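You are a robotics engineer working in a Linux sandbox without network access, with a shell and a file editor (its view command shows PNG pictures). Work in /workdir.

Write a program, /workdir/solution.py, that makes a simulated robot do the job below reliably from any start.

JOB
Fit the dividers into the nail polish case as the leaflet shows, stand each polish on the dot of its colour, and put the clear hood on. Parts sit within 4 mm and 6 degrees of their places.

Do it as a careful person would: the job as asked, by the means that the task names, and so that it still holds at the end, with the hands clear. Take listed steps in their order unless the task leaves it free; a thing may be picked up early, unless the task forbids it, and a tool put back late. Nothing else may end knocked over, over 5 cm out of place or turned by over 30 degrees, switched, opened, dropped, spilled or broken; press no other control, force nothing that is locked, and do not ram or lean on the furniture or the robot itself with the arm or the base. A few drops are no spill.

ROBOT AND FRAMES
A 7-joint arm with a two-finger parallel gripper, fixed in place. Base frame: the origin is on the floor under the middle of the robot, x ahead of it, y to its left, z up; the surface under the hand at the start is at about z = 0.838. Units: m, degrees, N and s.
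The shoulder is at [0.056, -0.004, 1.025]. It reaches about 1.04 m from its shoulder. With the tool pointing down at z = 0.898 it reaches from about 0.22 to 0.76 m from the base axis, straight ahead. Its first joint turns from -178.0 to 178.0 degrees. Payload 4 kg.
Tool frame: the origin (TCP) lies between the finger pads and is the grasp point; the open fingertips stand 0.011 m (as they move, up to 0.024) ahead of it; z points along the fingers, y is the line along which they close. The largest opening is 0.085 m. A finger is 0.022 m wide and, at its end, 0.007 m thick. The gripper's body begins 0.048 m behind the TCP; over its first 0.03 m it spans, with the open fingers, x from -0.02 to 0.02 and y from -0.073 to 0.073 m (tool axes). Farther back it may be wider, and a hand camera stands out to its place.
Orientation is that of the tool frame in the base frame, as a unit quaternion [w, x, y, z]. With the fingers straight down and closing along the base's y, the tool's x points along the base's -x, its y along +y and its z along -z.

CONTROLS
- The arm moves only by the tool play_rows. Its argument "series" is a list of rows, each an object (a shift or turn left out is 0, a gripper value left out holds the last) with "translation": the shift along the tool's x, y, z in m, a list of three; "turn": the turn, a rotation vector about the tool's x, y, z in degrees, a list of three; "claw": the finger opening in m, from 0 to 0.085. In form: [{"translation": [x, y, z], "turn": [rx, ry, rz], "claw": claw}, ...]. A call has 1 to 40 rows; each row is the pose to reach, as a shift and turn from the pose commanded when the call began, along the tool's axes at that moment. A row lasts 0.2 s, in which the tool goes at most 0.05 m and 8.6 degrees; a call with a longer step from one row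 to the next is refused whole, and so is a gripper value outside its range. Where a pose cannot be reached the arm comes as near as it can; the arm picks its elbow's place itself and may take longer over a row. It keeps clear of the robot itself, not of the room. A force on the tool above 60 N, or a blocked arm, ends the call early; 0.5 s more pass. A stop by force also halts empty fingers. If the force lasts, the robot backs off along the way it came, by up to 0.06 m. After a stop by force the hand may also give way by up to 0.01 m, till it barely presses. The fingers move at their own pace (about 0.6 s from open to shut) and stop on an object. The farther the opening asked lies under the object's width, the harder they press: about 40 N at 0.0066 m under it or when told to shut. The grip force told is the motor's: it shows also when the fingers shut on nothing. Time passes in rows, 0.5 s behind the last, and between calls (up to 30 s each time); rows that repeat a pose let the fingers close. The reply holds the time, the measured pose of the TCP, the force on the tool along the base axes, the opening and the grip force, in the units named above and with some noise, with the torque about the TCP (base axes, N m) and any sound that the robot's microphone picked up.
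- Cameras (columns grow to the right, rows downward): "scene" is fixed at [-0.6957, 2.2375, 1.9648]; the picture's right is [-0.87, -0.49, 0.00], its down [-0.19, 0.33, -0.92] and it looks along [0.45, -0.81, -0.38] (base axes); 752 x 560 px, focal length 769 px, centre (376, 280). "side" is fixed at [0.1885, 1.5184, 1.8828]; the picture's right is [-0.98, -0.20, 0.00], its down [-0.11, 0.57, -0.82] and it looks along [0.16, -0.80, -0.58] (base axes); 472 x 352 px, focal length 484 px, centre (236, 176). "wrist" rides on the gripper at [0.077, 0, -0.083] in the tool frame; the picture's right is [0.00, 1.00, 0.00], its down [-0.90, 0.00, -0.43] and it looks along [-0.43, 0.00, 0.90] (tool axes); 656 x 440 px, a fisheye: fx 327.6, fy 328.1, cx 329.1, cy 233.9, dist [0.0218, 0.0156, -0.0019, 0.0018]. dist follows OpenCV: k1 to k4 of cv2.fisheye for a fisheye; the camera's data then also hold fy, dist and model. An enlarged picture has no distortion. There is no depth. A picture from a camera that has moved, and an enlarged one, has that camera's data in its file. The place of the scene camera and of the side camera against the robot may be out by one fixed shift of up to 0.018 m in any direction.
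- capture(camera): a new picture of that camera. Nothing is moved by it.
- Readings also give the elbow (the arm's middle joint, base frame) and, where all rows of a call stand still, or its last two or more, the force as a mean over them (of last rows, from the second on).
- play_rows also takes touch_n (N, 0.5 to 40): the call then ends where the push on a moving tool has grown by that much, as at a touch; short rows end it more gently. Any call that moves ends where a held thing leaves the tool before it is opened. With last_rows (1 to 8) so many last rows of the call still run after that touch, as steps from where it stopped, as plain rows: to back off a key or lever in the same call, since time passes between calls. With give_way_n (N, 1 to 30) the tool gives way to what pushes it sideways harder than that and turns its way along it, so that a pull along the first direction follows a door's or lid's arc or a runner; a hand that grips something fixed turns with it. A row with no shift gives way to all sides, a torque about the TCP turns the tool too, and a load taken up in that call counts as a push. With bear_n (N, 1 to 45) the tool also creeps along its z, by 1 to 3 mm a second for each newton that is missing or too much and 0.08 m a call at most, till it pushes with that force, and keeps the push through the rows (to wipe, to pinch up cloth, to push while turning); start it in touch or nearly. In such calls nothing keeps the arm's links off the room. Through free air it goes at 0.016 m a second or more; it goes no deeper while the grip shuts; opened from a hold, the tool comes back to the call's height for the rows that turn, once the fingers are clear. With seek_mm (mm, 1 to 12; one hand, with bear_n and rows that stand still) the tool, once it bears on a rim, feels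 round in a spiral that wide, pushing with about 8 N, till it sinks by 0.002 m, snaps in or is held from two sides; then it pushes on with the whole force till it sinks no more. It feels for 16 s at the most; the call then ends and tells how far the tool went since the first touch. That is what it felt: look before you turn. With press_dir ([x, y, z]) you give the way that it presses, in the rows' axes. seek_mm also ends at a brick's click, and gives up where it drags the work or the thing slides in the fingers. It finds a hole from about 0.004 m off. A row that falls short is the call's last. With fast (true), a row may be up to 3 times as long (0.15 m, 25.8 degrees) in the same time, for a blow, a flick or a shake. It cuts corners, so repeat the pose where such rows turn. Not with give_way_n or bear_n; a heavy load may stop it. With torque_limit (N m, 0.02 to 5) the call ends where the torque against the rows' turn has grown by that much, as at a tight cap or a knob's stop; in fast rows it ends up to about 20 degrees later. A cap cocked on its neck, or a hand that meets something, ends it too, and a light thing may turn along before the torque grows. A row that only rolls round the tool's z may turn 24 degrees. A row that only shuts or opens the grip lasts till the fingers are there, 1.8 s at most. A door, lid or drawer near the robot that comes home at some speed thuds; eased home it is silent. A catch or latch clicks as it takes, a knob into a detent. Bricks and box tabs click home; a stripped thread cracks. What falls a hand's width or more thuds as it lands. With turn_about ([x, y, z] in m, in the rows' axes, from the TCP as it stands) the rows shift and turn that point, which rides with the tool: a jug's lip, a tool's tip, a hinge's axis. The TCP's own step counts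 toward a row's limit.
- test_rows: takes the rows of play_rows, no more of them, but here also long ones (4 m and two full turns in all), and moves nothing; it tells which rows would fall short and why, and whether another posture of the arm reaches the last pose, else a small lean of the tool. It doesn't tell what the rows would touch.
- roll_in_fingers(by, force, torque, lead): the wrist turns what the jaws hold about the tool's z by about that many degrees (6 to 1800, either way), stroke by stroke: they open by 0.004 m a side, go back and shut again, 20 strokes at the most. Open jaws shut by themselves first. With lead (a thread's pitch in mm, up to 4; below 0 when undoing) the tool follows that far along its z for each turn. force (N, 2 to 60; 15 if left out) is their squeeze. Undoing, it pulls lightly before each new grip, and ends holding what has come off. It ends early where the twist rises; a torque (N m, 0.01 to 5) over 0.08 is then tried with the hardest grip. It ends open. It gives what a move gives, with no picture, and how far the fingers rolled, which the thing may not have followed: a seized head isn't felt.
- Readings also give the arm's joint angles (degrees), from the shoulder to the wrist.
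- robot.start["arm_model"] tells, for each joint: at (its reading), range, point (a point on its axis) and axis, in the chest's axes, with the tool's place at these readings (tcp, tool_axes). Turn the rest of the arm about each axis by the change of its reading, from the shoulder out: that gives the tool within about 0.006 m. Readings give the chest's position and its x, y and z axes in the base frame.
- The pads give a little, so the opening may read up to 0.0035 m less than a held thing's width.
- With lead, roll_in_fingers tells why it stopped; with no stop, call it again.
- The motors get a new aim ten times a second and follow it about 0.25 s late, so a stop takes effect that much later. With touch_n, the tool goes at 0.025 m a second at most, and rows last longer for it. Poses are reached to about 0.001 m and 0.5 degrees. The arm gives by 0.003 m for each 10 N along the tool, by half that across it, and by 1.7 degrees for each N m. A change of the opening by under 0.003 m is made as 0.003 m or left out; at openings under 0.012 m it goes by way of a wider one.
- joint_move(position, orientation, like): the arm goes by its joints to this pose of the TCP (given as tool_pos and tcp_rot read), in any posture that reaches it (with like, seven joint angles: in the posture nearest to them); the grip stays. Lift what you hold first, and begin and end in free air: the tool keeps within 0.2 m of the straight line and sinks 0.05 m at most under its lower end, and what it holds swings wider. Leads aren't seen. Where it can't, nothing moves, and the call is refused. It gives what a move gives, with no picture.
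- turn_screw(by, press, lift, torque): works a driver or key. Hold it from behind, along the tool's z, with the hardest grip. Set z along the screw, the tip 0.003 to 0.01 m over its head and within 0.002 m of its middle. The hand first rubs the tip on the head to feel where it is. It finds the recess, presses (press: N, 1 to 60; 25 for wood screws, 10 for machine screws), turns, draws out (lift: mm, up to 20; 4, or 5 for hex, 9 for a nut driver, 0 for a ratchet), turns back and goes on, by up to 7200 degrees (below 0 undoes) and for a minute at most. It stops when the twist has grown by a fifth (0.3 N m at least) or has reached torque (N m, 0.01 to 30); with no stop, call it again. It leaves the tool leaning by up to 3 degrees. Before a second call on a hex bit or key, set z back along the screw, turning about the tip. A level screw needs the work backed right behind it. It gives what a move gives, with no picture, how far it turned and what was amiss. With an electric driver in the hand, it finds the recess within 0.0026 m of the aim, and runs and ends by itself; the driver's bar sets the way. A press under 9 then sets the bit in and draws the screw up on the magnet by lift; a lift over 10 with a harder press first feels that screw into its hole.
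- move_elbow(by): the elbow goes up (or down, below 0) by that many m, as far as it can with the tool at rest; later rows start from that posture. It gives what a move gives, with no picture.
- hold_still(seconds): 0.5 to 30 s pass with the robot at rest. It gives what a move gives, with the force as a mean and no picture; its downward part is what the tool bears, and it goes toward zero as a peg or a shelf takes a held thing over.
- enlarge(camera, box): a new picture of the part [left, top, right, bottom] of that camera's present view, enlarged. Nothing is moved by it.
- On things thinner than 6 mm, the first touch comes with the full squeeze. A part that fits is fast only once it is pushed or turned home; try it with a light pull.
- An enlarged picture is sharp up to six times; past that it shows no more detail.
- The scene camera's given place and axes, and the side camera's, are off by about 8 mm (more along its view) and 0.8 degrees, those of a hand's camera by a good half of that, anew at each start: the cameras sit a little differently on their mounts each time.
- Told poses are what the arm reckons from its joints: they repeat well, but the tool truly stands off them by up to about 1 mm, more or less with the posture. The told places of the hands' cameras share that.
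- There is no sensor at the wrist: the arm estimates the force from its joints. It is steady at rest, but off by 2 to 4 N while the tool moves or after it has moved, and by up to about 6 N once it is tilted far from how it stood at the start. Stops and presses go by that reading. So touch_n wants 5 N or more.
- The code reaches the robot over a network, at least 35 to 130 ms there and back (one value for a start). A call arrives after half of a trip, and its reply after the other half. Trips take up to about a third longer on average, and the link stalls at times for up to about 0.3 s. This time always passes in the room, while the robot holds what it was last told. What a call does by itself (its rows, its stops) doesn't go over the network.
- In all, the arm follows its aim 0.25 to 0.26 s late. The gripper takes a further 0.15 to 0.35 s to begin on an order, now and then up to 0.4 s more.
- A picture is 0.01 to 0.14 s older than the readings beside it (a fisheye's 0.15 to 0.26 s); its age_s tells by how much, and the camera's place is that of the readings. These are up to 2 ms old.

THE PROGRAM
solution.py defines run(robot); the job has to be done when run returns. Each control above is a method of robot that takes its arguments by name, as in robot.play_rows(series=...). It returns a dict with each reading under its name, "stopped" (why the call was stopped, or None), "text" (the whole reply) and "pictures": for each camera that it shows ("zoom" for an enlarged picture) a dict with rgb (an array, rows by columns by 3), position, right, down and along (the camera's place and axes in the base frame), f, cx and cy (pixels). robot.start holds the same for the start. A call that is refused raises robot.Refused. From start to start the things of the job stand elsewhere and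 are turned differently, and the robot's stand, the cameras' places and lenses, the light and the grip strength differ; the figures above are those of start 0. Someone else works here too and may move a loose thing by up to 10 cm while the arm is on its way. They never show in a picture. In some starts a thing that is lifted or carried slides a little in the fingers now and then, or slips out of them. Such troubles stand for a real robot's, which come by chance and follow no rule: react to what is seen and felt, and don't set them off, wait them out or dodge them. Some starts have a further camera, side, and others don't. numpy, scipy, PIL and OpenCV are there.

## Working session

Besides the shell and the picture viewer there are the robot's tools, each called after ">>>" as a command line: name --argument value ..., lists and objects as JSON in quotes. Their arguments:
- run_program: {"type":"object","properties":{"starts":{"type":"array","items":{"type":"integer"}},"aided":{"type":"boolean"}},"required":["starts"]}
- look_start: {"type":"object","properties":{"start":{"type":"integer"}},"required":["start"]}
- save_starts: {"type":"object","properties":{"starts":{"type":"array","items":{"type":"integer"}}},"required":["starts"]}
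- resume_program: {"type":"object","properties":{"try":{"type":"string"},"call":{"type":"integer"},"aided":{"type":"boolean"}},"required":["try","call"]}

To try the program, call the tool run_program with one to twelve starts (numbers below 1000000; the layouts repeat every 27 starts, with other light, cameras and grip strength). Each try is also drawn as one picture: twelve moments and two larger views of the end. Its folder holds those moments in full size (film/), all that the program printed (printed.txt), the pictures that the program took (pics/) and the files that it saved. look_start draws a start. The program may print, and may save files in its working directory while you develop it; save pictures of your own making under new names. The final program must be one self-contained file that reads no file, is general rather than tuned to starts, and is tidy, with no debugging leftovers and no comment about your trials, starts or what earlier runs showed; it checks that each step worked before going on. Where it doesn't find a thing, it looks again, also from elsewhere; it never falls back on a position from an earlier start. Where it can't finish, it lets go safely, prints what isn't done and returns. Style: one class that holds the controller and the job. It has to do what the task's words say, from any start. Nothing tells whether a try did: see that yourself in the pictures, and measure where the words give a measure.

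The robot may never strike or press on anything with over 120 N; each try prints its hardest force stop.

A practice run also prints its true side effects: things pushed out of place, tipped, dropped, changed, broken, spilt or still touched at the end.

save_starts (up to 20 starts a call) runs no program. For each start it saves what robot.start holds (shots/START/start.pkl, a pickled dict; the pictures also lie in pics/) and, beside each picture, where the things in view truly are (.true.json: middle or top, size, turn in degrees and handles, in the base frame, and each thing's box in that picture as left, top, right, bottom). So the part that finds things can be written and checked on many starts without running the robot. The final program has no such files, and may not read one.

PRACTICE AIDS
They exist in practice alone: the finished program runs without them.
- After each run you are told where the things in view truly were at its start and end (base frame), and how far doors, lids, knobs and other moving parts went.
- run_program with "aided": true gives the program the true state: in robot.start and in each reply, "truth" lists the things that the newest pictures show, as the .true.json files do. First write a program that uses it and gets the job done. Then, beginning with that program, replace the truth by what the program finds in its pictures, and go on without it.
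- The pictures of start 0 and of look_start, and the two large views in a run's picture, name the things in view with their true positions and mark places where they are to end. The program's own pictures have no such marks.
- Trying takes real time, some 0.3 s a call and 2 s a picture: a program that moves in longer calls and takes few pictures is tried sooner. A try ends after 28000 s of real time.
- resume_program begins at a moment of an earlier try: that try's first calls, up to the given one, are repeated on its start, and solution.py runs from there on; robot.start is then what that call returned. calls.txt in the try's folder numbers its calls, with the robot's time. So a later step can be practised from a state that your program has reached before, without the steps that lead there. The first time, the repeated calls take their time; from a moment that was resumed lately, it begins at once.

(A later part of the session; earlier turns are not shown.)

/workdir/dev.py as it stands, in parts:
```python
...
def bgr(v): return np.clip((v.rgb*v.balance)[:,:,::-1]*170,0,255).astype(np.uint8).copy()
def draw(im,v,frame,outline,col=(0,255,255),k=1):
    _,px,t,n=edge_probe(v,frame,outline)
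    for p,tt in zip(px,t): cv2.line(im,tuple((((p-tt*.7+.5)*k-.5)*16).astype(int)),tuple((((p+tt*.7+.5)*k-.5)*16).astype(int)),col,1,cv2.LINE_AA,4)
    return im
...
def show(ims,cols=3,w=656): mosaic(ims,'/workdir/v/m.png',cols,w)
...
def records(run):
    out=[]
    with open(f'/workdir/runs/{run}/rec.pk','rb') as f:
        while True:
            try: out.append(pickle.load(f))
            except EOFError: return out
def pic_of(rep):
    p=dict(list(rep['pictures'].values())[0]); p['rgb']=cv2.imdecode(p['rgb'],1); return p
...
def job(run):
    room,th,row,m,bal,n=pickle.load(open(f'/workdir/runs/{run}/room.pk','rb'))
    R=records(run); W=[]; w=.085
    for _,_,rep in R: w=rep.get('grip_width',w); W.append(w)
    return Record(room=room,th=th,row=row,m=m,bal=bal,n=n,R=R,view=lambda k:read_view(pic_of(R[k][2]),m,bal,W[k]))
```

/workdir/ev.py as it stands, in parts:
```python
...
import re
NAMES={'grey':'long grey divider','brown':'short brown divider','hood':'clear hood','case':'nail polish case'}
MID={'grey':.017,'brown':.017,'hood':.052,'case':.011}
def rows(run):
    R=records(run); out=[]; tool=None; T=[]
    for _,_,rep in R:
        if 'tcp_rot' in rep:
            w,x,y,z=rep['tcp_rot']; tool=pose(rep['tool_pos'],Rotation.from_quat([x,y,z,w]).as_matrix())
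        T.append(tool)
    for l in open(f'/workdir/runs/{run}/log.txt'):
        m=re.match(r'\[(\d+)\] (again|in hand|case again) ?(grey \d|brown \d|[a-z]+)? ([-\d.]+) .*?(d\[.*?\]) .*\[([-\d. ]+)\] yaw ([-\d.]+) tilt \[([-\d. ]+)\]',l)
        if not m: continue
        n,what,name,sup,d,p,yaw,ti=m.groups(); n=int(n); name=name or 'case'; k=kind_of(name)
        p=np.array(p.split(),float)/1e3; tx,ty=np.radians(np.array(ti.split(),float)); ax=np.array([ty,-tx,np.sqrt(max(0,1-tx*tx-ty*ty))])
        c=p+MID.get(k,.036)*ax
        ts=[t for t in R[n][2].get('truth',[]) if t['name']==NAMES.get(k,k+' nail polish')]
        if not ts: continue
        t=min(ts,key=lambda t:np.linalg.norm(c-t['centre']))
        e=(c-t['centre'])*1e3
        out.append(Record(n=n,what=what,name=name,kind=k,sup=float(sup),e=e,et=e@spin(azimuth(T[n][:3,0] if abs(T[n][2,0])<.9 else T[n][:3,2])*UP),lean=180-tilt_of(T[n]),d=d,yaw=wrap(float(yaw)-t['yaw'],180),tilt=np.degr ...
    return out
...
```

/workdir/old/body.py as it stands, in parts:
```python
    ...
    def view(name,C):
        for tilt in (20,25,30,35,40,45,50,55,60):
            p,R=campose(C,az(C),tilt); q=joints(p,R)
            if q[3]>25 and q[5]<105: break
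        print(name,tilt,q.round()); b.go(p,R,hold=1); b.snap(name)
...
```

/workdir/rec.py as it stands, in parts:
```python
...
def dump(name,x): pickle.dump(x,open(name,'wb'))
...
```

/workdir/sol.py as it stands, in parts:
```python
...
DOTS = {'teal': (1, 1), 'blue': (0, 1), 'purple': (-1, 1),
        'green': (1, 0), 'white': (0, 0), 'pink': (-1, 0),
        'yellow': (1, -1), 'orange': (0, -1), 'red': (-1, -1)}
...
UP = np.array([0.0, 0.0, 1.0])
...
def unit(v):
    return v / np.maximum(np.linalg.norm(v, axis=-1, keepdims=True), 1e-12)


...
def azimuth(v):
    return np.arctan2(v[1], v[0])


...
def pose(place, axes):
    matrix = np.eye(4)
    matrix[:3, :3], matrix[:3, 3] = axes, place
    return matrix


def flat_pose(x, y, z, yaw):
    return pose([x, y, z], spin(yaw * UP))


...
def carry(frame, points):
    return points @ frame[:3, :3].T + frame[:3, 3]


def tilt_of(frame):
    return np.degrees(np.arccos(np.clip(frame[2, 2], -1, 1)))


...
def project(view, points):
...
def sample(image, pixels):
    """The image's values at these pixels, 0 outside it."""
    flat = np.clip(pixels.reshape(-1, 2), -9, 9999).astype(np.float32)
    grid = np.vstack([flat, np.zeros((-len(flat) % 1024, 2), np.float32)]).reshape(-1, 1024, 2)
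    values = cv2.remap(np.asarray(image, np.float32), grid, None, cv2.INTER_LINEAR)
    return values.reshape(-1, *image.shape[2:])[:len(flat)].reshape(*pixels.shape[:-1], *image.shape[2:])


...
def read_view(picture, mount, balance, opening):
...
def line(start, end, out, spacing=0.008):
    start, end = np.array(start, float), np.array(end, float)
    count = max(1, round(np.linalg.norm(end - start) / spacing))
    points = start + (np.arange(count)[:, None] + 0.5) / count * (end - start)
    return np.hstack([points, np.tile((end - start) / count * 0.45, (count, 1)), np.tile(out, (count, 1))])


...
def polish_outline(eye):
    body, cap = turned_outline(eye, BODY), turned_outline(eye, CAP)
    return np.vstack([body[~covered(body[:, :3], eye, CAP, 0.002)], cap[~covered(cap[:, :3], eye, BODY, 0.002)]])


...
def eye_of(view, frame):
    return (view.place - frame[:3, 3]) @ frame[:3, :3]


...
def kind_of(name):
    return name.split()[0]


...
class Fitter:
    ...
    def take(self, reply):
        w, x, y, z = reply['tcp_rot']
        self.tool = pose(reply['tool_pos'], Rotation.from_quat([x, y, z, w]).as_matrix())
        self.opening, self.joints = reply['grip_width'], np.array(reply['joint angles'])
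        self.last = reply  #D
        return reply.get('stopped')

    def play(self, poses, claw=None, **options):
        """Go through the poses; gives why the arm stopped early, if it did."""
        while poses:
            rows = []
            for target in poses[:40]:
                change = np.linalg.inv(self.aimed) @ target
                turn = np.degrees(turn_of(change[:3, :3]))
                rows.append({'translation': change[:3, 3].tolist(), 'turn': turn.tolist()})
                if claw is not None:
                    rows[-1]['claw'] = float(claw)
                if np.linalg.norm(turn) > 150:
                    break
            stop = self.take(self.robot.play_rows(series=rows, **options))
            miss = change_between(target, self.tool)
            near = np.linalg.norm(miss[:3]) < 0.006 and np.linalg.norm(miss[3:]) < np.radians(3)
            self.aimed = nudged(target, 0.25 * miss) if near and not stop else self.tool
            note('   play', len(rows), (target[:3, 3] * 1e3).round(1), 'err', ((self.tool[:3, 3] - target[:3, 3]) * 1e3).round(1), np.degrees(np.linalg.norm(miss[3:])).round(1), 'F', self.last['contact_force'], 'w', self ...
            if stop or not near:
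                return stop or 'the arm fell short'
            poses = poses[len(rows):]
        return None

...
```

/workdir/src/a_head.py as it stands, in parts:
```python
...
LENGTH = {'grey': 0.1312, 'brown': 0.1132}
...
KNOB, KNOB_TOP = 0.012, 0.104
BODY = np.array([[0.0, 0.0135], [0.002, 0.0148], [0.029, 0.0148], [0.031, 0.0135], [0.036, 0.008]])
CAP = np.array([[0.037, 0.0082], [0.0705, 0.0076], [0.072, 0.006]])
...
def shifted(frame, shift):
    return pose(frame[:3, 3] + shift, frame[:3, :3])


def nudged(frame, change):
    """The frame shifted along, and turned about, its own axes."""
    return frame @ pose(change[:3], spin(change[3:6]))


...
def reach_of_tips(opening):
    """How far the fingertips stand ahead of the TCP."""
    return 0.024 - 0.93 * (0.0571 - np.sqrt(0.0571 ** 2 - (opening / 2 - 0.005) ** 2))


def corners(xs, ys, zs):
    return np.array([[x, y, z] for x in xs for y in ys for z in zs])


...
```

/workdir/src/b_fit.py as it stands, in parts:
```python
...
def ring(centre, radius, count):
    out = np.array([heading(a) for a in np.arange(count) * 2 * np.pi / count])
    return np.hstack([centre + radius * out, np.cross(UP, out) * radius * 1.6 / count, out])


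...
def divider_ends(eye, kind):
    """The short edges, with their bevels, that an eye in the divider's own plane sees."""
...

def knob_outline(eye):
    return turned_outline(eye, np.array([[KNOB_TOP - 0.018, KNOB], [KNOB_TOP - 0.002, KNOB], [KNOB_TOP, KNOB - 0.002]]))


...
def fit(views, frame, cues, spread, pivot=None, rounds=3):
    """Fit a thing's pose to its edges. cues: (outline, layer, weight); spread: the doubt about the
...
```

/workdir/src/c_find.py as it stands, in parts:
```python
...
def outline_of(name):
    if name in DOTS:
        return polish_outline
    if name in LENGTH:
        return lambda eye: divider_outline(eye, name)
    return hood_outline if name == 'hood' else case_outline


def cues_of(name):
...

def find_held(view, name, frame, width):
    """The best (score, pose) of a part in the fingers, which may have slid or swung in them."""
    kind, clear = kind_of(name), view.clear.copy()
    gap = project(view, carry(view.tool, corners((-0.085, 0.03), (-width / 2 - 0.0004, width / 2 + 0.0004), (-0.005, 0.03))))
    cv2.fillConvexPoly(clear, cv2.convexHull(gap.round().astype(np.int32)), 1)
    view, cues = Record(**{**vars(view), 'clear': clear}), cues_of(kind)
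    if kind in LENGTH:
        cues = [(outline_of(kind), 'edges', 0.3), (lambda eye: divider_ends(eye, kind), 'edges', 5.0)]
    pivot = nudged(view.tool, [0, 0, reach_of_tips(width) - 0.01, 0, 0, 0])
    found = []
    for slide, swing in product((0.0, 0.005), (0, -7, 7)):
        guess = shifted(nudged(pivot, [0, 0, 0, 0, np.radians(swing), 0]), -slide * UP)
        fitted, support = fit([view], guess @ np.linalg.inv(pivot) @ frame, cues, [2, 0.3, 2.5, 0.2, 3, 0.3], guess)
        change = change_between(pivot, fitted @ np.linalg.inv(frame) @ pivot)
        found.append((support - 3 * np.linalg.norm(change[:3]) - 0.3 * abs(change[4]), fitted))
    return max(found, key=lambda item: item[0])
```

```bash
cd /workdir && cat > sl.py <<'EOF'
"""true movement of held parts in the hand, per carry"""
from ev import *
def tool_of(rep):
    w,x,y,z=rep['tcp_rot']; return pose(rep['tool_pos'],Rotation.from_quat([x,y,z,w]).as_matrix())
for run in sys.argv[1:]:
    R=records(run); cur=None; out=[]
    for n,(name,kw,rep) in enumerate(R):
        if 'tcp_rot' not in rep or 'truth' not in rep: continue
        T=tool_of(rep); hold=rep['grip_force']>8 and rep['grip_width']>.002
        ts=[t for t in rep['truth'] if ('polish' in t['name'] or 'divider' in t['name'] or 'hood' in t['name']) and 'board' not in t['name'] and 'case' not in t['name']]
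        if hold and cur is None and ts:
            t=min(ts,key=lambda t:np.linalg.norm(T[:3,3]+.03*T[:3,2]-t['centre'])); cur=[t['name'],n,carry(np.linalg.inv(T),np.array(t['centre'])),np.zeros(3),rep['grip_force'],rep['t']]; ev=[]
        elif cur:
            c=[t for t in ts if t['name']==cur[0]]
            if hold and c:
                p=min((carry(np.linalg.inv(T),np.array(t['centre']))-cur[2] for t in c),key=np.linalg.norm)*1e3
                if np.linalg.norm(p-cur[3])>2: ev.append('%d:%s(lean %.0f,t+%.0f)'%(n,p.round(1),180-tilt_of(T),rep['t']-cur[5])); cur[3]=p
            if not hold:
                if 'left the tool' in (rep.get('stopped') or ''): ev.append('OUT at %d t+%.1f'%(n,rep['t']-cur[5]))
                out.append('%s@%d %s'%(cur[0].replace(' nail polish','').replace(' divider',''),cur[1],' '.join(ev)) if ev else '.'); F=cur[4]; cur=None
    print(run,'grip',F if out else '',' | '.join(out))
EOF
python3 sl.py 016_start{22,28,29,32,34}; python3 ev.py 'in hand (teal|blue|purple|green|white|pink|yellow|orange|red) .*lean [0-3]?[0-9] ' 016_start{22,34}
```

```text
016_start22 grip 29.7 . | . | . | clear hood@119 122:[-0.3 -0.6  2. ](lean 10,t+6) | short brown@135 138:[0.3 0.3 2.4](lean 0,t+7) | . | . | . | . | . | . | . | . | . | clear hood@328 331:[0.7 0.2 3.2](lean 0,t+8)
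016_start28 grip 40.6 . | . | . | . | . | . | . | purple@203 206:[-0.   0.1  2.1](lean 8,t+10) | . | . | pink@261 OUT at 263 t+3.2 | . | . | . | . | .
016_start29 grip 33.8 . | . | .
016_start32 grip 25.8 . | . | . | . | . | . | . | . | . | . | . | . | . | . | .
016_start34 grip 30.8 . | . | . | . | . | . | . | . | . | . | . | . | . | . | .
016_start22
164 in hand teal sup 0.66 err(hand x,y,z) [-0.2  0.9 -0.4] yaw 0.0 tilt 1/0 lean 0 d[-0.   0.1  0.4]
182 in hand blue sup 0.67 err(hand x,y,z) [ 0.4  0.8 -0.6] yaw 0.0 tilt 1/0 lean 0 d[ 0.4 -0.1 -0.1]
202 in hand purple sup 0.68 err(hand x,y,z) [ 0.2 -0.2 -0.8] yaw 0.0 tilt 0/1 lean 10 d[0.8 0.1 1.2]
220 in hand green sup 0.69 err(hand x,y,z) [0.1 0.1 0.2] yaw 0.0 tilt 0/0 lean 25 d[ 0.2  0.1 -0.2]
239 in hand white sup 0.48 err(hand x,y,z) [-0.7  0.6 -2.5] yaw 0.0 tilt 1/0 lean 0 d[-1.3 -0.1  2. ]
257 in hand pink sup 0.73 err(hand x,y,z) [1.2 0.4 0.8] yaw 0.0 tilt 0/0 lean 0 d[ 1.3 -0.1 -1.2]
275 in hand yellow sup 0.75 err(hand x,y,z) [-0.2 -0.2 -0.3] yaw 0.0 tilt 0/0 lean 20 d[-0.1  0.2  0.5]
293 in hand orange sup 0.62 err(hand x,y,z) [-1.4  0.  -6.2] yaw 0.0 tilt 0/0 lean 0 d[-1.6 -0.   5.9]
296 in hand orange sup 0.67 err(hand x,y,z) [-1.5 -0.  -5.5] yaw 0.0 tilt 1/0 lean 0 d[-0.5  0.  -0.9]
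314 in hand red sup 0.63 err(hand x,y,z) [-0.9  0.6 -1.6] yaw 0.0 tilt 1/1 lean 10 d[-1.3  0.1  1.6]
016_start34
240 in hand teal sup 0.59 err(hand x,y,z) [0.6 0.  0.1] yaw 0.0 tilt 1/1 lean 0 d[-0.1 -0.  -0.2]
278 in hand purple sup 0.63 err(hand x,y,z) [ 0.6 -0.1 -0.3] yaw 0.0 tilt 1/1 lean 0 d[-0.  -0.   0.2]
297 in hand green sup 0.47 err(hand x,y,z) [-5.5 -0.1 -1.6] yaw 0.0 tilt 8/1 lean 15 d[ 0.8 -0.1  2.4]
300 in hand green sup 0.52 err(hand x,y,z) [-5.8  0.1 -3.3] yaw 0.0 tilt 0/9 lean 6 d[-0.  -0.   0.2]
307 in hand green sup 0.49 err(hand x,y,z) [-6.  -0.1 -3.2] yaw 0.0 tilt 1/9 lean 6 d[ 0.2 -0.   0.1]
314 in hand green sup 0.54 err(hand x,y,z) [-5.9  0.  -2.8] yaw 0.0 tilt 1/10 lean 5 d[-0.2 -0.  -0.4]
321 in hand green sup 0.61 err(hand x,y,z) [ 0.4  0.1 -2.4] yaw 0.0 tilt 11/9 lean 6 d[-1.3 -0.2 -0.2]
324 in hand green sup 0.72 err(hand x,y,z) [-1.4  0.7 -2.3] yaw 0.0 tilt 0/2 lean 17 d[-1.  -0.1  0.1]
342 in hand white sup 0.33 err(hand x,y,z) [ 0.6  0.1 -0.2] yaw 0.0 tilt 0/1 lean 0 d[-0.  -0.  -0.2]
360 in hand pink sup 0.54 err(hand x,y,z) [ 1.3 -0.5  0.4] yaw 0.0 tilt 1/0 lean 0 d[ 0.2 -0.1 -0.1]
378 in hand yellow sup 0.39 err(hand x,y,z) [ 0.4 -0.1 -6.5] yaw 0.0 tilt 4/1 lean 0 d[2.4 0.  6.5]
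381 in hand yellow sup 0.44 err(hand x,y,z) [  1.3   0.3 -13.6] yaw 0.0 tilt 5/4 lean 4 d[2.7 0.  7. ]
384 in hand yellow sup 0.54 err(hand x,y,z) [  2.5   0.1 -12.9] yaw 0.0 tilt 0/9 lean 9 d[ 0.  -0.  -0.1]
402 in hand orange sup 0.53 err(hand x,y,z) [-0.6  0.5 -6. ] yaw 0.0 tilt 2/1 lean 5 d[ 0.1 -0.   6.2]
405 in hand orange sup 0.58 err(hand x,y,z) [ -0.8   0.9 -10.6] yaw 0.0 tilt 1/1 lean 7 d[-0.9 -0.1  4.1]
408 in hand orange sup 0.57 err(hand x,y,z) [ -1.    0.4 -11.2] yaw 0.0 tilt 1/2 lean 7 d[-1.   0.1  0.6]
428 in hand red sup 0.58 err(hand x,y,z) [-1.6  0.5 -8.2] yaw 0.0 tilt 6/0 lean 15 d[ 4.3 -0.1  7.5]
431 in hand red sup 0.63 err(hand x,y,z) [-0.1 -0.1 -9.4] yaw 0.0 tilt 1/6 lean 9 d[0.9 0.1 1.1]
```

```bash
cd /workdir && cat > t22.py <<'EOF'
from ev import *
ims=[]
for run,ns in (('016_start34',(240,297,342,378,402,428)),('016_start22',(239,293))):
    J=job(run); rs={r.n:r for r in rows(run) if r.what=='in hand'}
    for n in ns:
        r=rs[n]; v=J.view(n); f=pose(np.array(r.t['centre'])-.036*UP,np.eye(3)); v.clear[:]=1
        im=draw(bgr(v),v,f,polish_outline); ims.append(im[40:600,128:528])
show(ims,4,480)
EOF
python3 t22.py
```

```text
(no output)
```

View /workdir/v/m.png

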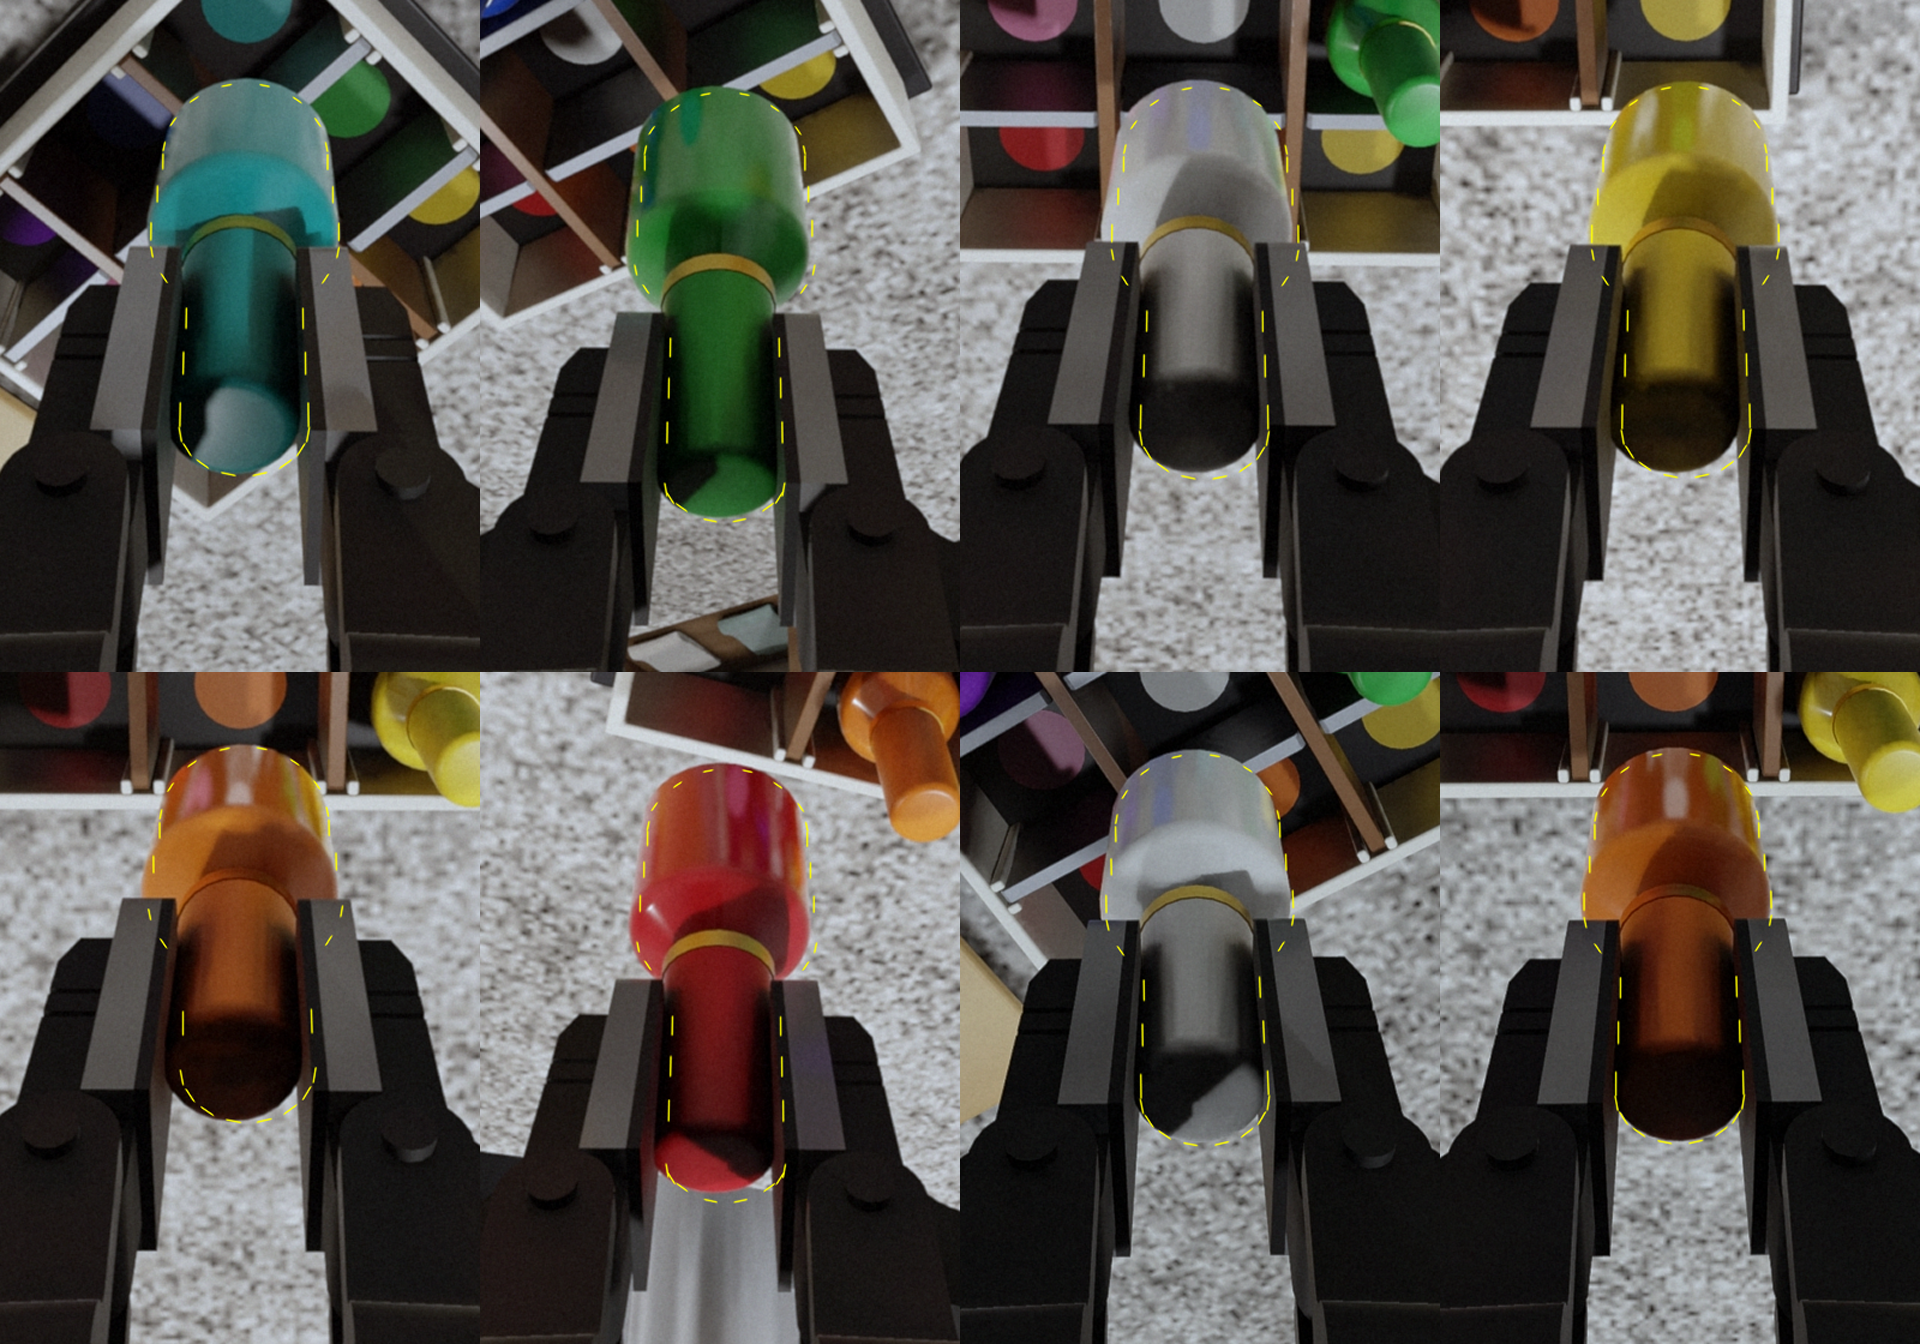

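```bash
cd /workdir && cat > t23.py <<'EOF'
from ev import *
S=[]
for s in (22,28,32,34):
    run='016_start%d'%s; J=job(run); seen=set()
    for r in rows(run):
        if r.what=='in hand' and r.name not in seen and (r.kind not in DOTS or r.t['tilt']<3):
            seen.add(r.name); v=J.view(r.n)
            f=flat_pose(*(np.array(r.t['centre'])-MID.get(r.kind,.036)*UP),np.radians(r.t['yaw']))
            S.append(Record(run=run,n=r.n,name=r.name,kind=r.kind,lean=r.lean,f=f,pic=J.R[r.n][2],m=J.m,bal=J.bal,w=[x[2] for x in J.R[:r.n] if 'grip_width' in x[2]][-1]['grip_width']))
pickle.dump(S,open('v/held.pk','wb')); print(len(S))
def arc(eye,h,r,side,n=7):
    a=azimuth(eye)+(side<0)*np.pi+np.linspace(-.6,.6,n); out=np.stack([np.cos(a),np.sin(a),0*a],1)
    return np.hstack([h*UP+r*out,np.cross(UP,out)*r*.1,out*.3+UP])
import matplotlib; matplotlib.use('Agg')
EOF
python3 t23.py 2>&1 | tail -1; cat > t24.py <<'EOF'
from ev import *
S=pickle.load(open('v/held.pk','rb'))
hs=np.arange(-.006,.082,.0002); ims=[]
for q in S:
    if q.kind not in DOTS: continue
    v=read_view(pic_of(q.pic),q.m,q.bal,q.w); eye=eye_of(v,q.f); d=unit(eye*[1,1,0]); sd=np.cross(UP,d)
    col=[]
    for r,lo,hi in ((.0148,-.006,.008),(.0084,.030,.044),(-.0072,.064,.078)):
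        h=np.arange(lo,hi,.00005); P=h[:,None,None]*UP+r*d+np.linspace(-.001,.001,9)[:,None]*sd
        col.append(sample(bgr(v),project(v,carry(q.f,P)))); col.append(np.zeros((6,9,3)))
    ims.append(np.vstack(col))
im=cv2.resize(np.hstack(ims).astype(np.uint8),None,fx=4,fy=1,interpolation=cv2.INTER_NEAREST)
for k,lo in enumerate((-6,30,64)):
    for j in range(0,14,2): cv2.putText(im,str(lo+j),(0,k*286+j*20+4),0,.4,(0,255,255)); cv2.line(im,(20,k*286+j*20),(im.shape[1],k*286+j*20),(255,255,255),1) if j in(6,) else None
cv2.imwrite('v/m.png',im); print([int(q.lean) for q in S if q.kind in DOTS])
EOF
python3 t24.py
```

```text
ModuleNotFoundError: No module named 'matplotlib'
[0, 0, 10, 24, 0, 0, 19, 0, 9, 14, 0, 10, 9, 15, 54, 70, 0, 0, 30, 54, 0, 5, 0, 40, 65, 14, 0, 0, 45, 0, 14, 0, 0, 0, 5, 15]
```

View /workdir/v/m.png

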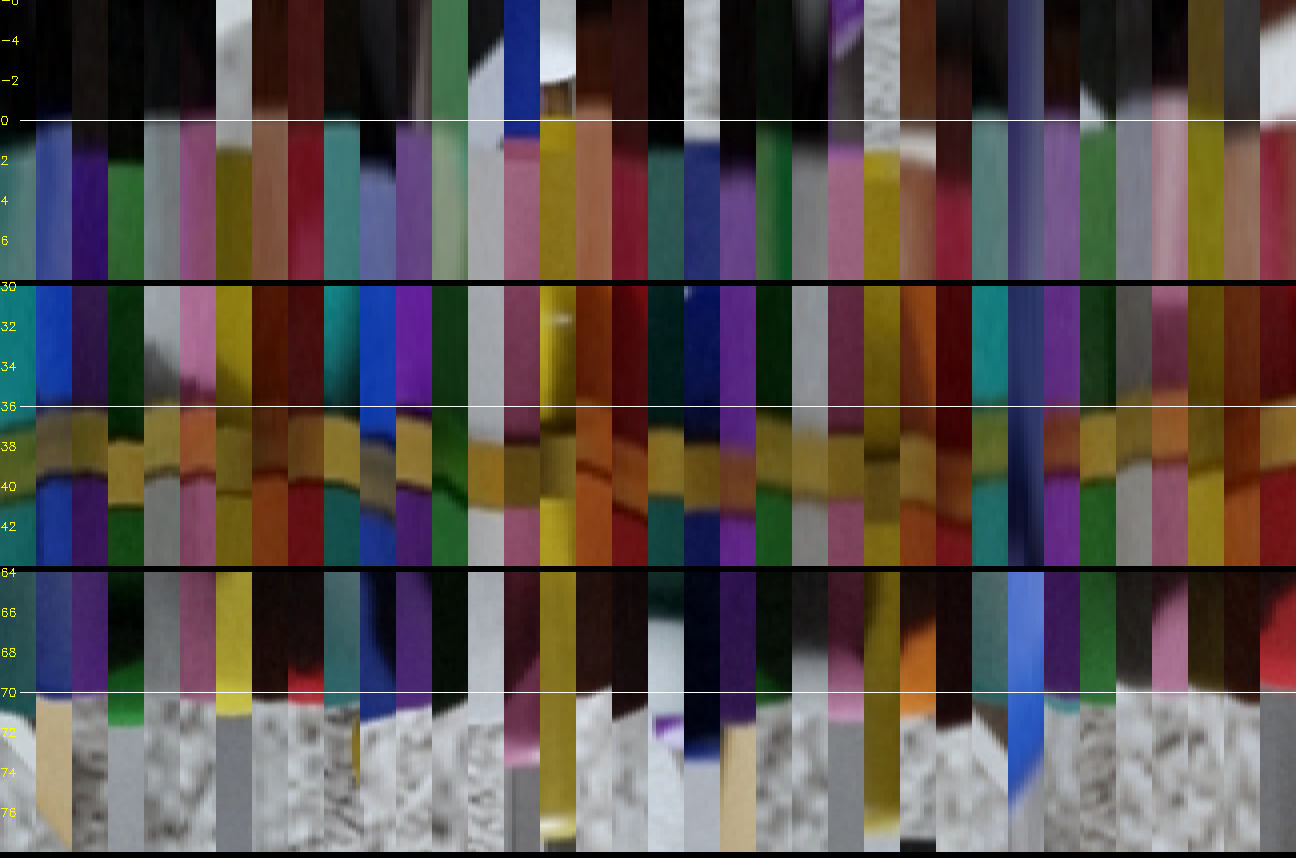

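```bash
cd /workdir && python3 - <<'EOF'
s=open('src/a_head.py').read()
s=s.replace("BODY = np.array([[0.0, 0.0135], [0.002, 0.0148], [0.029, 0.0148], [0.031, 0.0135], [0.036, 0.008]])","BODY = np.array([[0.0, 0.014], [0.001, 0.0149], [0.029, 0.0149], [0.031, 0.0136], [0.036, 0.008]])")
open('src/a_head.py','w').write(s)
s=open('src/b_fit.py').read()
s=s.replace('''def knob_outline(eye):''','''def collar_outline(eye):
    """The two edges of the gold ring under a bottle's cap, on the side that faces the eye."""
    edges = np.vstack([ring(height * UP, 0.0084, 24) for height in (0.037, 0.040)])
    facing = edges[:, 6:] @ unit(eye - 0.038 * UP) > 0.7 * np.hypot(*unit(eye - 0.038 * UP)[:2])
    return edges[facing & (unit(eye - 0.038 * UP)[2] > -0.5)]


def knob_outline(eye):''')
open('src/b_fit.py','w').write(s)
s=open('src/c_find.py').read()
a=s.index('def find_held')
s=s[:a]+'''def find_held(view, name, frame, width):
    """The pose of a part in the fingers, where it may have slid down or swung, and how well that is borne out."""
    kind, clear = kind_of(name), view.clear.copy()
    gap = project(view, carry(view.tool, corners((-0.085, 0.03), (-width / 2 - 0.0004, width / 2 + 0.0004), (-0.005, 0.03))))
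    cv2.fillConvexPoly(clear, cv2.convexHull(gap.round().astype(np.int32)), 1)
    view, cues = Record(**{**vars(view), 'clear': clear}), cues_of(kind)
    if kind in LENGTH:
        cues = [(outline_of(kind), 'edges', 0.3), (lambda eye: divider_ends(eye, kind), 'edges', 5.0)]
    elif kind in DOTS:
        cues = [(polish_outline, 'edges', 1.0), (collar_outline, 'edges', 1.0)]
    across = view.tool[:3, 1]
    ahead = unit(np.cross(across, UP))
    pivot = pose(carry(view.tool, (reach_of_tips(width) - 0.01) * UP), np.column_stack([ahead, across, np.cross(ahead, across)]))
    return fit([view], frame, cues, SP[kind if kind not in DOTS else 'b'], pivot)
'''
open('src/c_find.py','w').write(s)
EOF
cat > t25.py <<'EOF'
from ev import *
S=pickle.load(open('v/held.pk','rb'))
for q in S: q.v=read_view(pic_of(q.pic),q.m,q.bal,q.w)
def test(kinds,sp,verbose=False):
    sol.SP={k:sp for k in('b','grey','brown','hood')}
    for slide,dx,sw in((0,0,0),(5,0,0),(10,0,0),(3,1.5,0),(3,0,4)):
        E=[]
        for q in S:
            if (q.kind if q.kind not in DOTS else 'b') not in kinds: continue
            v=q.v; w={'hood':.024,'grey':.004,'brown':.004}.get(q.kind,.016 if q.w<.02 else .03)
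            pv=nudged(v.tool,[0,0,.01,0,0,0]); hx=unit(np.cross(v.tool[:3,1],UP))
            g=shifted(nudged(pv,[0,0,0,0,np.radians(sw),0])@np.linalg.inv(pv)@q.f,(slide*UP+dx*hx)*1e-3)
            f,s=find_held(v,q.name,g,w)
            E.append([(f[:3,3]-q.f[:3,3])@hx*1e3,(f[2,3]-q.f[2,3])*1e3,np.degrees(f[:3,2]@hx),s])
            if verbose and (abs(np.array(E[-1][:3]))>[1.7,2.5,2.5]).any(): print('    ',q.run,q.n,q.name,round(q.lean),np.round(E[-1],1))
        E=np.array(E); print(kinds,sp,(slide,dx,sw),'foot x,z,tilt mean',E.mean(0)[:3].round(2),'sd',E.std(0)[:3].round(2),'max',abs(E).max(0)[:3].round(1),'sup',np.percentile(E[:,3],[0,50]).round(2))
if __name__=='__main__':
    test(('b',),[1,.3,4,.2,2,.3],True)
    test(('grey','brown'),[1,.3,4,.2,1.5,.3],True)
    test(('hood',),[1,.3,4,.2,1.5,.3],True)
EOF
python3 t25.py
```

```text
('b',) [1, 0.3, 4, 0.2, 2, 0.3] (0, 0, 0) foot x,z,tilt mean [ 0.1  -0.1  -0.07] sd [0.46 0.71 0.35] max [1.  1.7 0.8] sup [0.52 0.71]
     016_start34 260 blue 45 [-0.   4.7  0.1  0.7]
('b',) [1, 0.3, 4, 0.2, 2, 0.3] (5, 0, 0) foot x,z,tilt mean [-0.23  0.57 -0.01] sd [0.51 0.98 0.4 ] max [1.1 4.7 1. ] sup [0.57 0.7 ]
     016_start22 275 yellow 20 [0.1 9.1 0.1 0.7]
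     016_start28 226 green 10 [-0.6  3.4 -0.3  0.6]
     016_start28 329 yellow 70 [-0.4 11.3  0.2  0.4]
     016_start28 369 red 1 [-0.9  3.6  0.3  0.6]
     016_start32 195 purple 0 [-0.4  2.5 -0.4  0.7]
     016_start32 274 yellow 65 [-0.1 13.7  0.   0.6]
     016_start32 311 red 0 [-0.1  2.6 -0.7  0.7]
     016_start34 260 blue 45 [0.1 9.4 0.3 0.6]
     016_start34 402 orange 5 [-1.2  2.9  0.4  0.6]
     016_start34 428 red 15 [-1.   2.7  0.6  0.5]
('b',) [1, 0.3, 4, 0.2, 2, 0.3] (10, 0, 0) foot x,z,tilt mean [-0.58  2.35  0.05] sd [0.5  3.21 0.44] max [ 1.6 13.7  1.2] sup [0.4  0.68]
     016_start28 348 orange 0 [ 0.3 -2.6  0.8  0.8]
     016_start34 260 blue 45 [-0.1  4.   0.8  0.6]
('b',) [1, 0.3, 4, 0.2, 2, 0.3] (3, 1.5, 0) foot x,z,tilt mean [ 0.6  -0.93  0.54] sd [0.53 1.25 0.42] max [1.6 4.  1.4] sup [0.52 0.73]
     016_start22 164 teal 0 [-2.3  1.5  2.2  0.7]
     016_start22 182 blue 0 [-3.7  1.   3.4  0.6]
     016_start22 202 purple 10 [-4.7  0.9  4.2  0.7]
     016_start22 220 green 25 [-4.   1.6  3.6  0.7]
     016_start22 239 white 0 [-4.6  1.7  4.1  0.7]
     016_start22 314 red 10 [-3.5  0.7  3.1  0.7]
     016_start28 167 teal 15 [-3.4  0.8  3.1  0.6]
     016_start28 188 blue 0 [-3.8  2.6  3.4  0.5]
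     016_start28 208 purple 10 [-4.8  1.5  4.2  0.6]
     016_start28 226 green 10 [-3.   3.5  2.9  0.7]
     016_start28 247 white 16 [-5.1  2.4  4.4  0.6]
     016_start28 308 pink 55 [-4.4  0.7  3.8  0.7]
     016_start28 329 yellow 70 [-3.6 -0.1  3.4  0.5]
     016_start28 369 red 1 [-3.4  3.5  3.2  0.5]
     016_start32 156 teal 30 [-3.6  1.1  3.2  0.8]
     016_start32 174 blue 55 [-3.8  0.8  3.6  0.7]
     016_start32 216 green 5 [-3.5  1.2  3.2  0.7]
     016_start32 255 pink 40 [-4.3  0.7  3.8  0.7]
     016_start32 274 yellow 65 [-3.6  1.2  3.7  0.6]
     016_start32 293 orange 14 [-4.3  2.1  3.6  0.5]
     016_start32 311 red 0 [-3.3  2.8  3.   0.6]
     016_start34 240 teal 0 [-3.   1.   2.7  0.7]
     016_start34 260 blue 45 [-8.9  5.   7.1  0.6]
     016_start34 278 purple 0 [-3.4  1.1  3.   0.6]
     016_start34 297 green 15 [-4.5  0.8  4.   0.6]
     016_start34 342 white 0 [-3.9  0.7  3.4  0.7]
     016_start34 360 pink 0 [-2.3 -0.5  2.1  0.7]
     016_start34 378 yellow 0 [-3.5  0.7  3.1  0.7]
     016_start34 402 orange 5 [-2.4  2.3  2.2  0.5]
     016_start34 428 red 15 [-4.2  0.   3.8  0.6]
('b',) [1, 0.3, 4, 0.2, 2, 0.3] (3, 0, 4) foot x,z,tilt mean [-3.39  1.26  3.06] sd [1.54 1.16 1.25] max [8.9 5.  7.1] sup [0.52 0.65]
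('grey', 'brown') [1, 0.3, 4, 0.2, 1.5, 0.3] (0, 0, 0) foot x,z,tilt mean [ 0.05 -0.62  0.09] sd [0.5  0.78 0.55] max [1.1 1.7 1.9] sup [0.57 0.77]
     016_start28 107 brown 1 0 [-0.1  4.7 -0.3  0.7]
     016_start32 102 brown 1 0 [-0.7  5.9 -0.6  0.8]
     016_start34 79 grey 1 5 [-1.8  0.3  0.1  0.7]
('grey', 'brown') [1, 0.3, 4, 0.2, 1.5, 0.3] (5, 0, 0) foot x,z,tilt mean [-0.23  0.22  0.14] sd [0.77 2.03 0.41] max [1.8 5.9 1. ] sup [0.55 0.79]
     016_start22 87 grey 2 0 [-0.   6.5 -0.6  0.5]
     016_start22 105 brown 1 0 [-1.2  3.4 -0.3  0.6]
     016_start22 139 brown 2 0 [-1.1  2.6 -0.4  0.8]
     016_start28 89 grey 2 0 [-0.5  6.1 -1.3  0.5]
     016_start28 107 brown 1 0 [-0.2  4.8 -0.2  0.7]
     016_start28 141 brown 2 0 [ 0.   5.7 -0.7  0.7]
     016_start32 66 grey 1 0 [ 0.7  3.5 -0.9  0.6]
     016_start32 84 grey 2 0 [-0.3  9.8  1.6  0.6]
     016_start32 102 brown 1 0 [-0.6 11.7 -2.5  0.7]
     016_start32 136 brown 2 0 [-0.5  6.3 -0.4  0.9]
     016_start34 79 grey 1 5 [-1.   7.2 -1.7  0.6]
     016_start34 115 brown 1 5 [-0.9  5.7 -0.4  0.8]
     016_start34 222 brown 2 5 [-1.   5.6 -0.1  0.6]
('grey', 'brown') [1, 0.3, 4, 0.2, 1.5, 0.3] (10, 0, 0) foot x,z,tilt mean [-0.49  4.9  -0.48] sd [0.51 3.28 0.88] max [ 1.2 11.7  2.5] sup [0.49 0.64]
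     016_start22 105 brown 1 0 [ 0.9 -2.6 -0.8  0.5]
     016_start22 139 brown 2 0 [ 0.6 -2.7 -0.7  0.8]
('grey', 'brown') [1, 0.3, 4, 0.2, 1.5, 0.3] (3, 1.5, 0) foot x,z,tilt mean [ 0.37 -1.09 -0.03] sd [0.64 0.75 0.32] max [1.2 2.7 0.8] sup [0.54 0.78]
     016_start22 69 grey 1 0 [-0.9  3.4  3.5  0.6]
     016_start22 87 grey 2 0 [-0.3  2.6  2.8  0.6]
     016_start22 105 brown 1 0 [-1.9  1.6  3.   0.6]
     016_start28 71 grey 1 0 [-1.1 -0.3  2.9  0.5]
     016_start28 89 grey 2 0 [-0.6  0.   2.8  0.5]
     016_start28 107 brown 1 0 [-2.3  3.3  2.9  0.6]
     016_start28 141 brown 2 0 [-2.   2.9  2.5  0.5]
     016_start32 66 grey 1 0 [-1.6  0.7  3.6  0.7]
     016_start32 102 brown 1 0 [-2.1  1.6  2.4  0.7]
     016_start32 136 brown 2 0 [-2.   1.8  2.7  0.8]
     016_start34 79 grey 1 5 [-2.1  2.2  3.   0.5]
     016_start34 97 grey 2 5 [-1.2  1.7  2.6  0.7]
     016_start34 115 brown 1 5 [-2.8  1.9  2.9  0.8]
     016_start34 222 brown 2 5 [-2.   1.5  2.2  0.6]
('grey', 'brown') [1, 0.3, 4, 0.2, 1.5, 0.3] (3, 0, 4) foot x,z,tilt mean [-1.63  1.66  2.77] sd [0.66 1.04 0.42] max [2.8 3.4 3.6] sup [0.52 0.64]
('hood',) [1, 0.3, 4, 0.2, 1.5, 0.3] (0, 0, 0) foot x,z,tilt mean [ 0.54 -0.27 -0.23] sd [0.95 0.25 0.34] max [1.5 0.5 0.6] sup [0.45 0.61]
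('hood',) [1, 0.3, 4, 0.2, 1.5, 0.3] (5, 0, 0) foot x,z,tilt mean [0.15 0.66 0.12] sd [0.89 0.31 0.33] max [1.2 1.1 0.6] sup [0.47 0.61]
('hood',) [1, 0.3, 4, 0.2, 1.5, 0.3] (10, 0, 0) foot x,z,tilt mean [-0.16  1.56  0.19] sd [0.74 0.52 0.25] max [1.1 2.4 0.5] sup [0.42 0.54]
     016_start34 206 hood 10 [ 2.2 -2.  -0.1  0.4]
('hood',) [1, 0.3, 4, 0.2, 1.5, 0.3] (3, 1.5, 0) foot x,z,tilt mean [ 0.82 -0.07  0.29] sd [1.05 1.14 0.45] max [2.2 2.  1. ] sup [0.44 0.59]
     016_start22 123 hood 10 [-3.9  2.   2.8  0.6]
     016_start28 125 hood 0 [-5.3  0.8  3.5  0.4]
     016_start32 120 hood 0 [-1.9 -0.1  2.1  0.6]
     016_start34 206 hood 10 [-6.1  1.4  3.5  0.5]
('hood',) [1, 0.3, 4, 0.2, 1.5, 0.3] (3, 0, 4) foot x,z,tilt mean [-4.29  1.04  2.97] sd [1.58 0.79 0.6 ] max [6.1 2.  3.5] sup [0.41 0.52]
```

```bash
cd /workdir && python3 - <<'EOF'
s=open('src/c_find.py').read()
a=s.index('def find_held')
s=s[:a]+'''def find_held(view, name, frame, width):
    """The pose of a part in the fingers, where it may have slid down or swung, and how well that is borne out."""
    kind, across, clear = kind_of(name), view.tool[:3, 1], view.clear.copy()
    gap = project(view, carry(view.tool, corners((-0.085, 0.03), (-width / 2 - 0.0004, width / 2 + 0.0004), (-0.005, 0.03))))
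    cv2.fillConvexPoly(clear, cv2.convexHull(gap.round().astype(np.int32)), 1)
    view, cues = Record(**{**vars(view), 'clear': clear}), cues_of(kind)

    def polish_ends(eye):
        edges = np.vstack([polish_outline(eye), collar_outline(eye)])
        return edges[abs(unit(edges[:, 3:6]) @ (across @ frame[:3, :3])) > 0.7]

    if kind in LENGTH:
        cues = [(outline_of(kind), 'edges', 0.3), (lambda eye: divider_ends(eye, kind), 'edges', 5.0)]
    elif kind in DOTS:
        cues = [(polish_outline, 'edges', 0.4), (polish_ends, 'edges', 2.0)]
    ahead = unit(np.cross(across, UP))
    pivot = pose(carry(view.tool, (reach_of_tips(width) - 0.01) * UP), np.column_stack([ahead, across, -UP]))
    pivot[:3, 2] = np.cross(ahead, across)
    found = []
    for slide, swing, cost in ((0, 0, 0.0), (0.004, 0, 0.01), (0.009, 0, 0.04), (0.002, -5, MARG), (0.002, 5, MARG)):
        guess = nudged(shifted(pivot, -slide * UP), [0, 0, 0, 0, np.radians(swing), 0])
        fitted, support = fit([view], guess @ np.linalg.inv(pivot) @ frame, cues, [1, 0.3, 3, 0.2, 2, 0.3], guess)
        found.append((support - cost, fitted))
    return max(found, key=lambda item: item[0])
'''
open('src/c_find.py','w').write(s)
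s=open('t25.py').read()
s=s.replace("f,s=find_held","s,f=find_held").replace("if __name__=='__main__':","if __name__=='__main__':\n    sol.MARG=.06").replace(",True)",",False)")
open('t25.py','w').write(s)
EOF
python3 t25.py | cut -d']' -f2-
```

```text
 (0, 0, 0) foot x,z,tilt mean [ 0.04 -0.37  0.05] sd [0.59 0.83 0.53] max [1.3 2.8 1.3] sup [0.59 0.79]
 (5, 0, 0) foot x,z,tilt mean [-0.12  0.21 -0.06] sd [0.71 0.68 0.62] max [2.4 2.  1.9] sup [0.63 0.77]
 (10, 0, 0) foot x,z,tilt mean [-0.52  1.06  0.02] sd [1.03 1.81 1.03] max [5.1 9.9 5. ] sup [0.61 0.78]
 (3, 1.5, 0) foot x,z,tilt mean [ 0.48 -0.92  0.6 ] sd [0.64 1.23 0.51] max [1.9 3.9 2.1] sup [0.6  0.79]
 (3, 0, 4) foot x,z,tilt mean [-1.08  0.16  0.97] sd [2.48 0.98 2.33] max [10.   3.2  9.5] sup [0.56 0.76]
 (0, 0, 0) foot x,z,tilt mean [ 0.06 -0.77  0.14] sd [0.77 0.53 0.25] max [1.8 1.6 0.5] sup [0.57 0.77]
 (5, 0, 0) foot x,z,tilt mean [-0.08  0.54 -0.1 ] sd [0.67 2.44 0.6 ] max [1.7 5.9 1.9] sup [0.57 0.78]
 (10, 0, 0) foot x,z,tilt mean [-0.27  2.99 -0.83] sd [0.71 4.07 1.64] max [ 1.4 11.6  6.1] sup [0.54 0.77]
 (3, 1.5, 0) foot x,z,tilt mean [ 0.25 -0.81 -0.03] sd [0.7  0.86 0.54] max [1.7 2.  1.9] sup [0.56 0.79]
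 (3, 0, 4) foot x,z,tilt mean [-0.88  0.3   1.15] sd [1.07 1.11 1.09] max [2.6 2.6 2.9] sup [0.53 0.72]
 (0, 0, 0) foot x,z,tilt mean [ 0.46 -0.12 -0.17] sd [0.94 0.25 0.36] max [1.6 0.5 0.7] sup [0.47 0.62]
 (5, 0, 0) foot x,z,tilt mean [0.12 0.4  0.05] sd [1.24 1.08 0.68] max [1.9 1.4 1. ] sup [0.5 0.6]
 (10, 0, 0) foot x,z,tilt mean [-0.03  0.87  0.24] sd [1.07 0.72 0.6 ] max [1.5 1.5 1.1] sup [0.44 0.57]
 (3, 1.5, 0) foot x,z,tilt mean [ 2.12  0.02 -0.62] sd [3.23 1.   1.97] max [7.5 1.4 3.9] sup [0.5  0.59]
 (3, 0, 4) foot x,z,tilt mean [-2.54  0.7   1.69] sd [2.74 0.96 1.69] max [4.7 1.9 3.2] sup [0.41 0.57]
```

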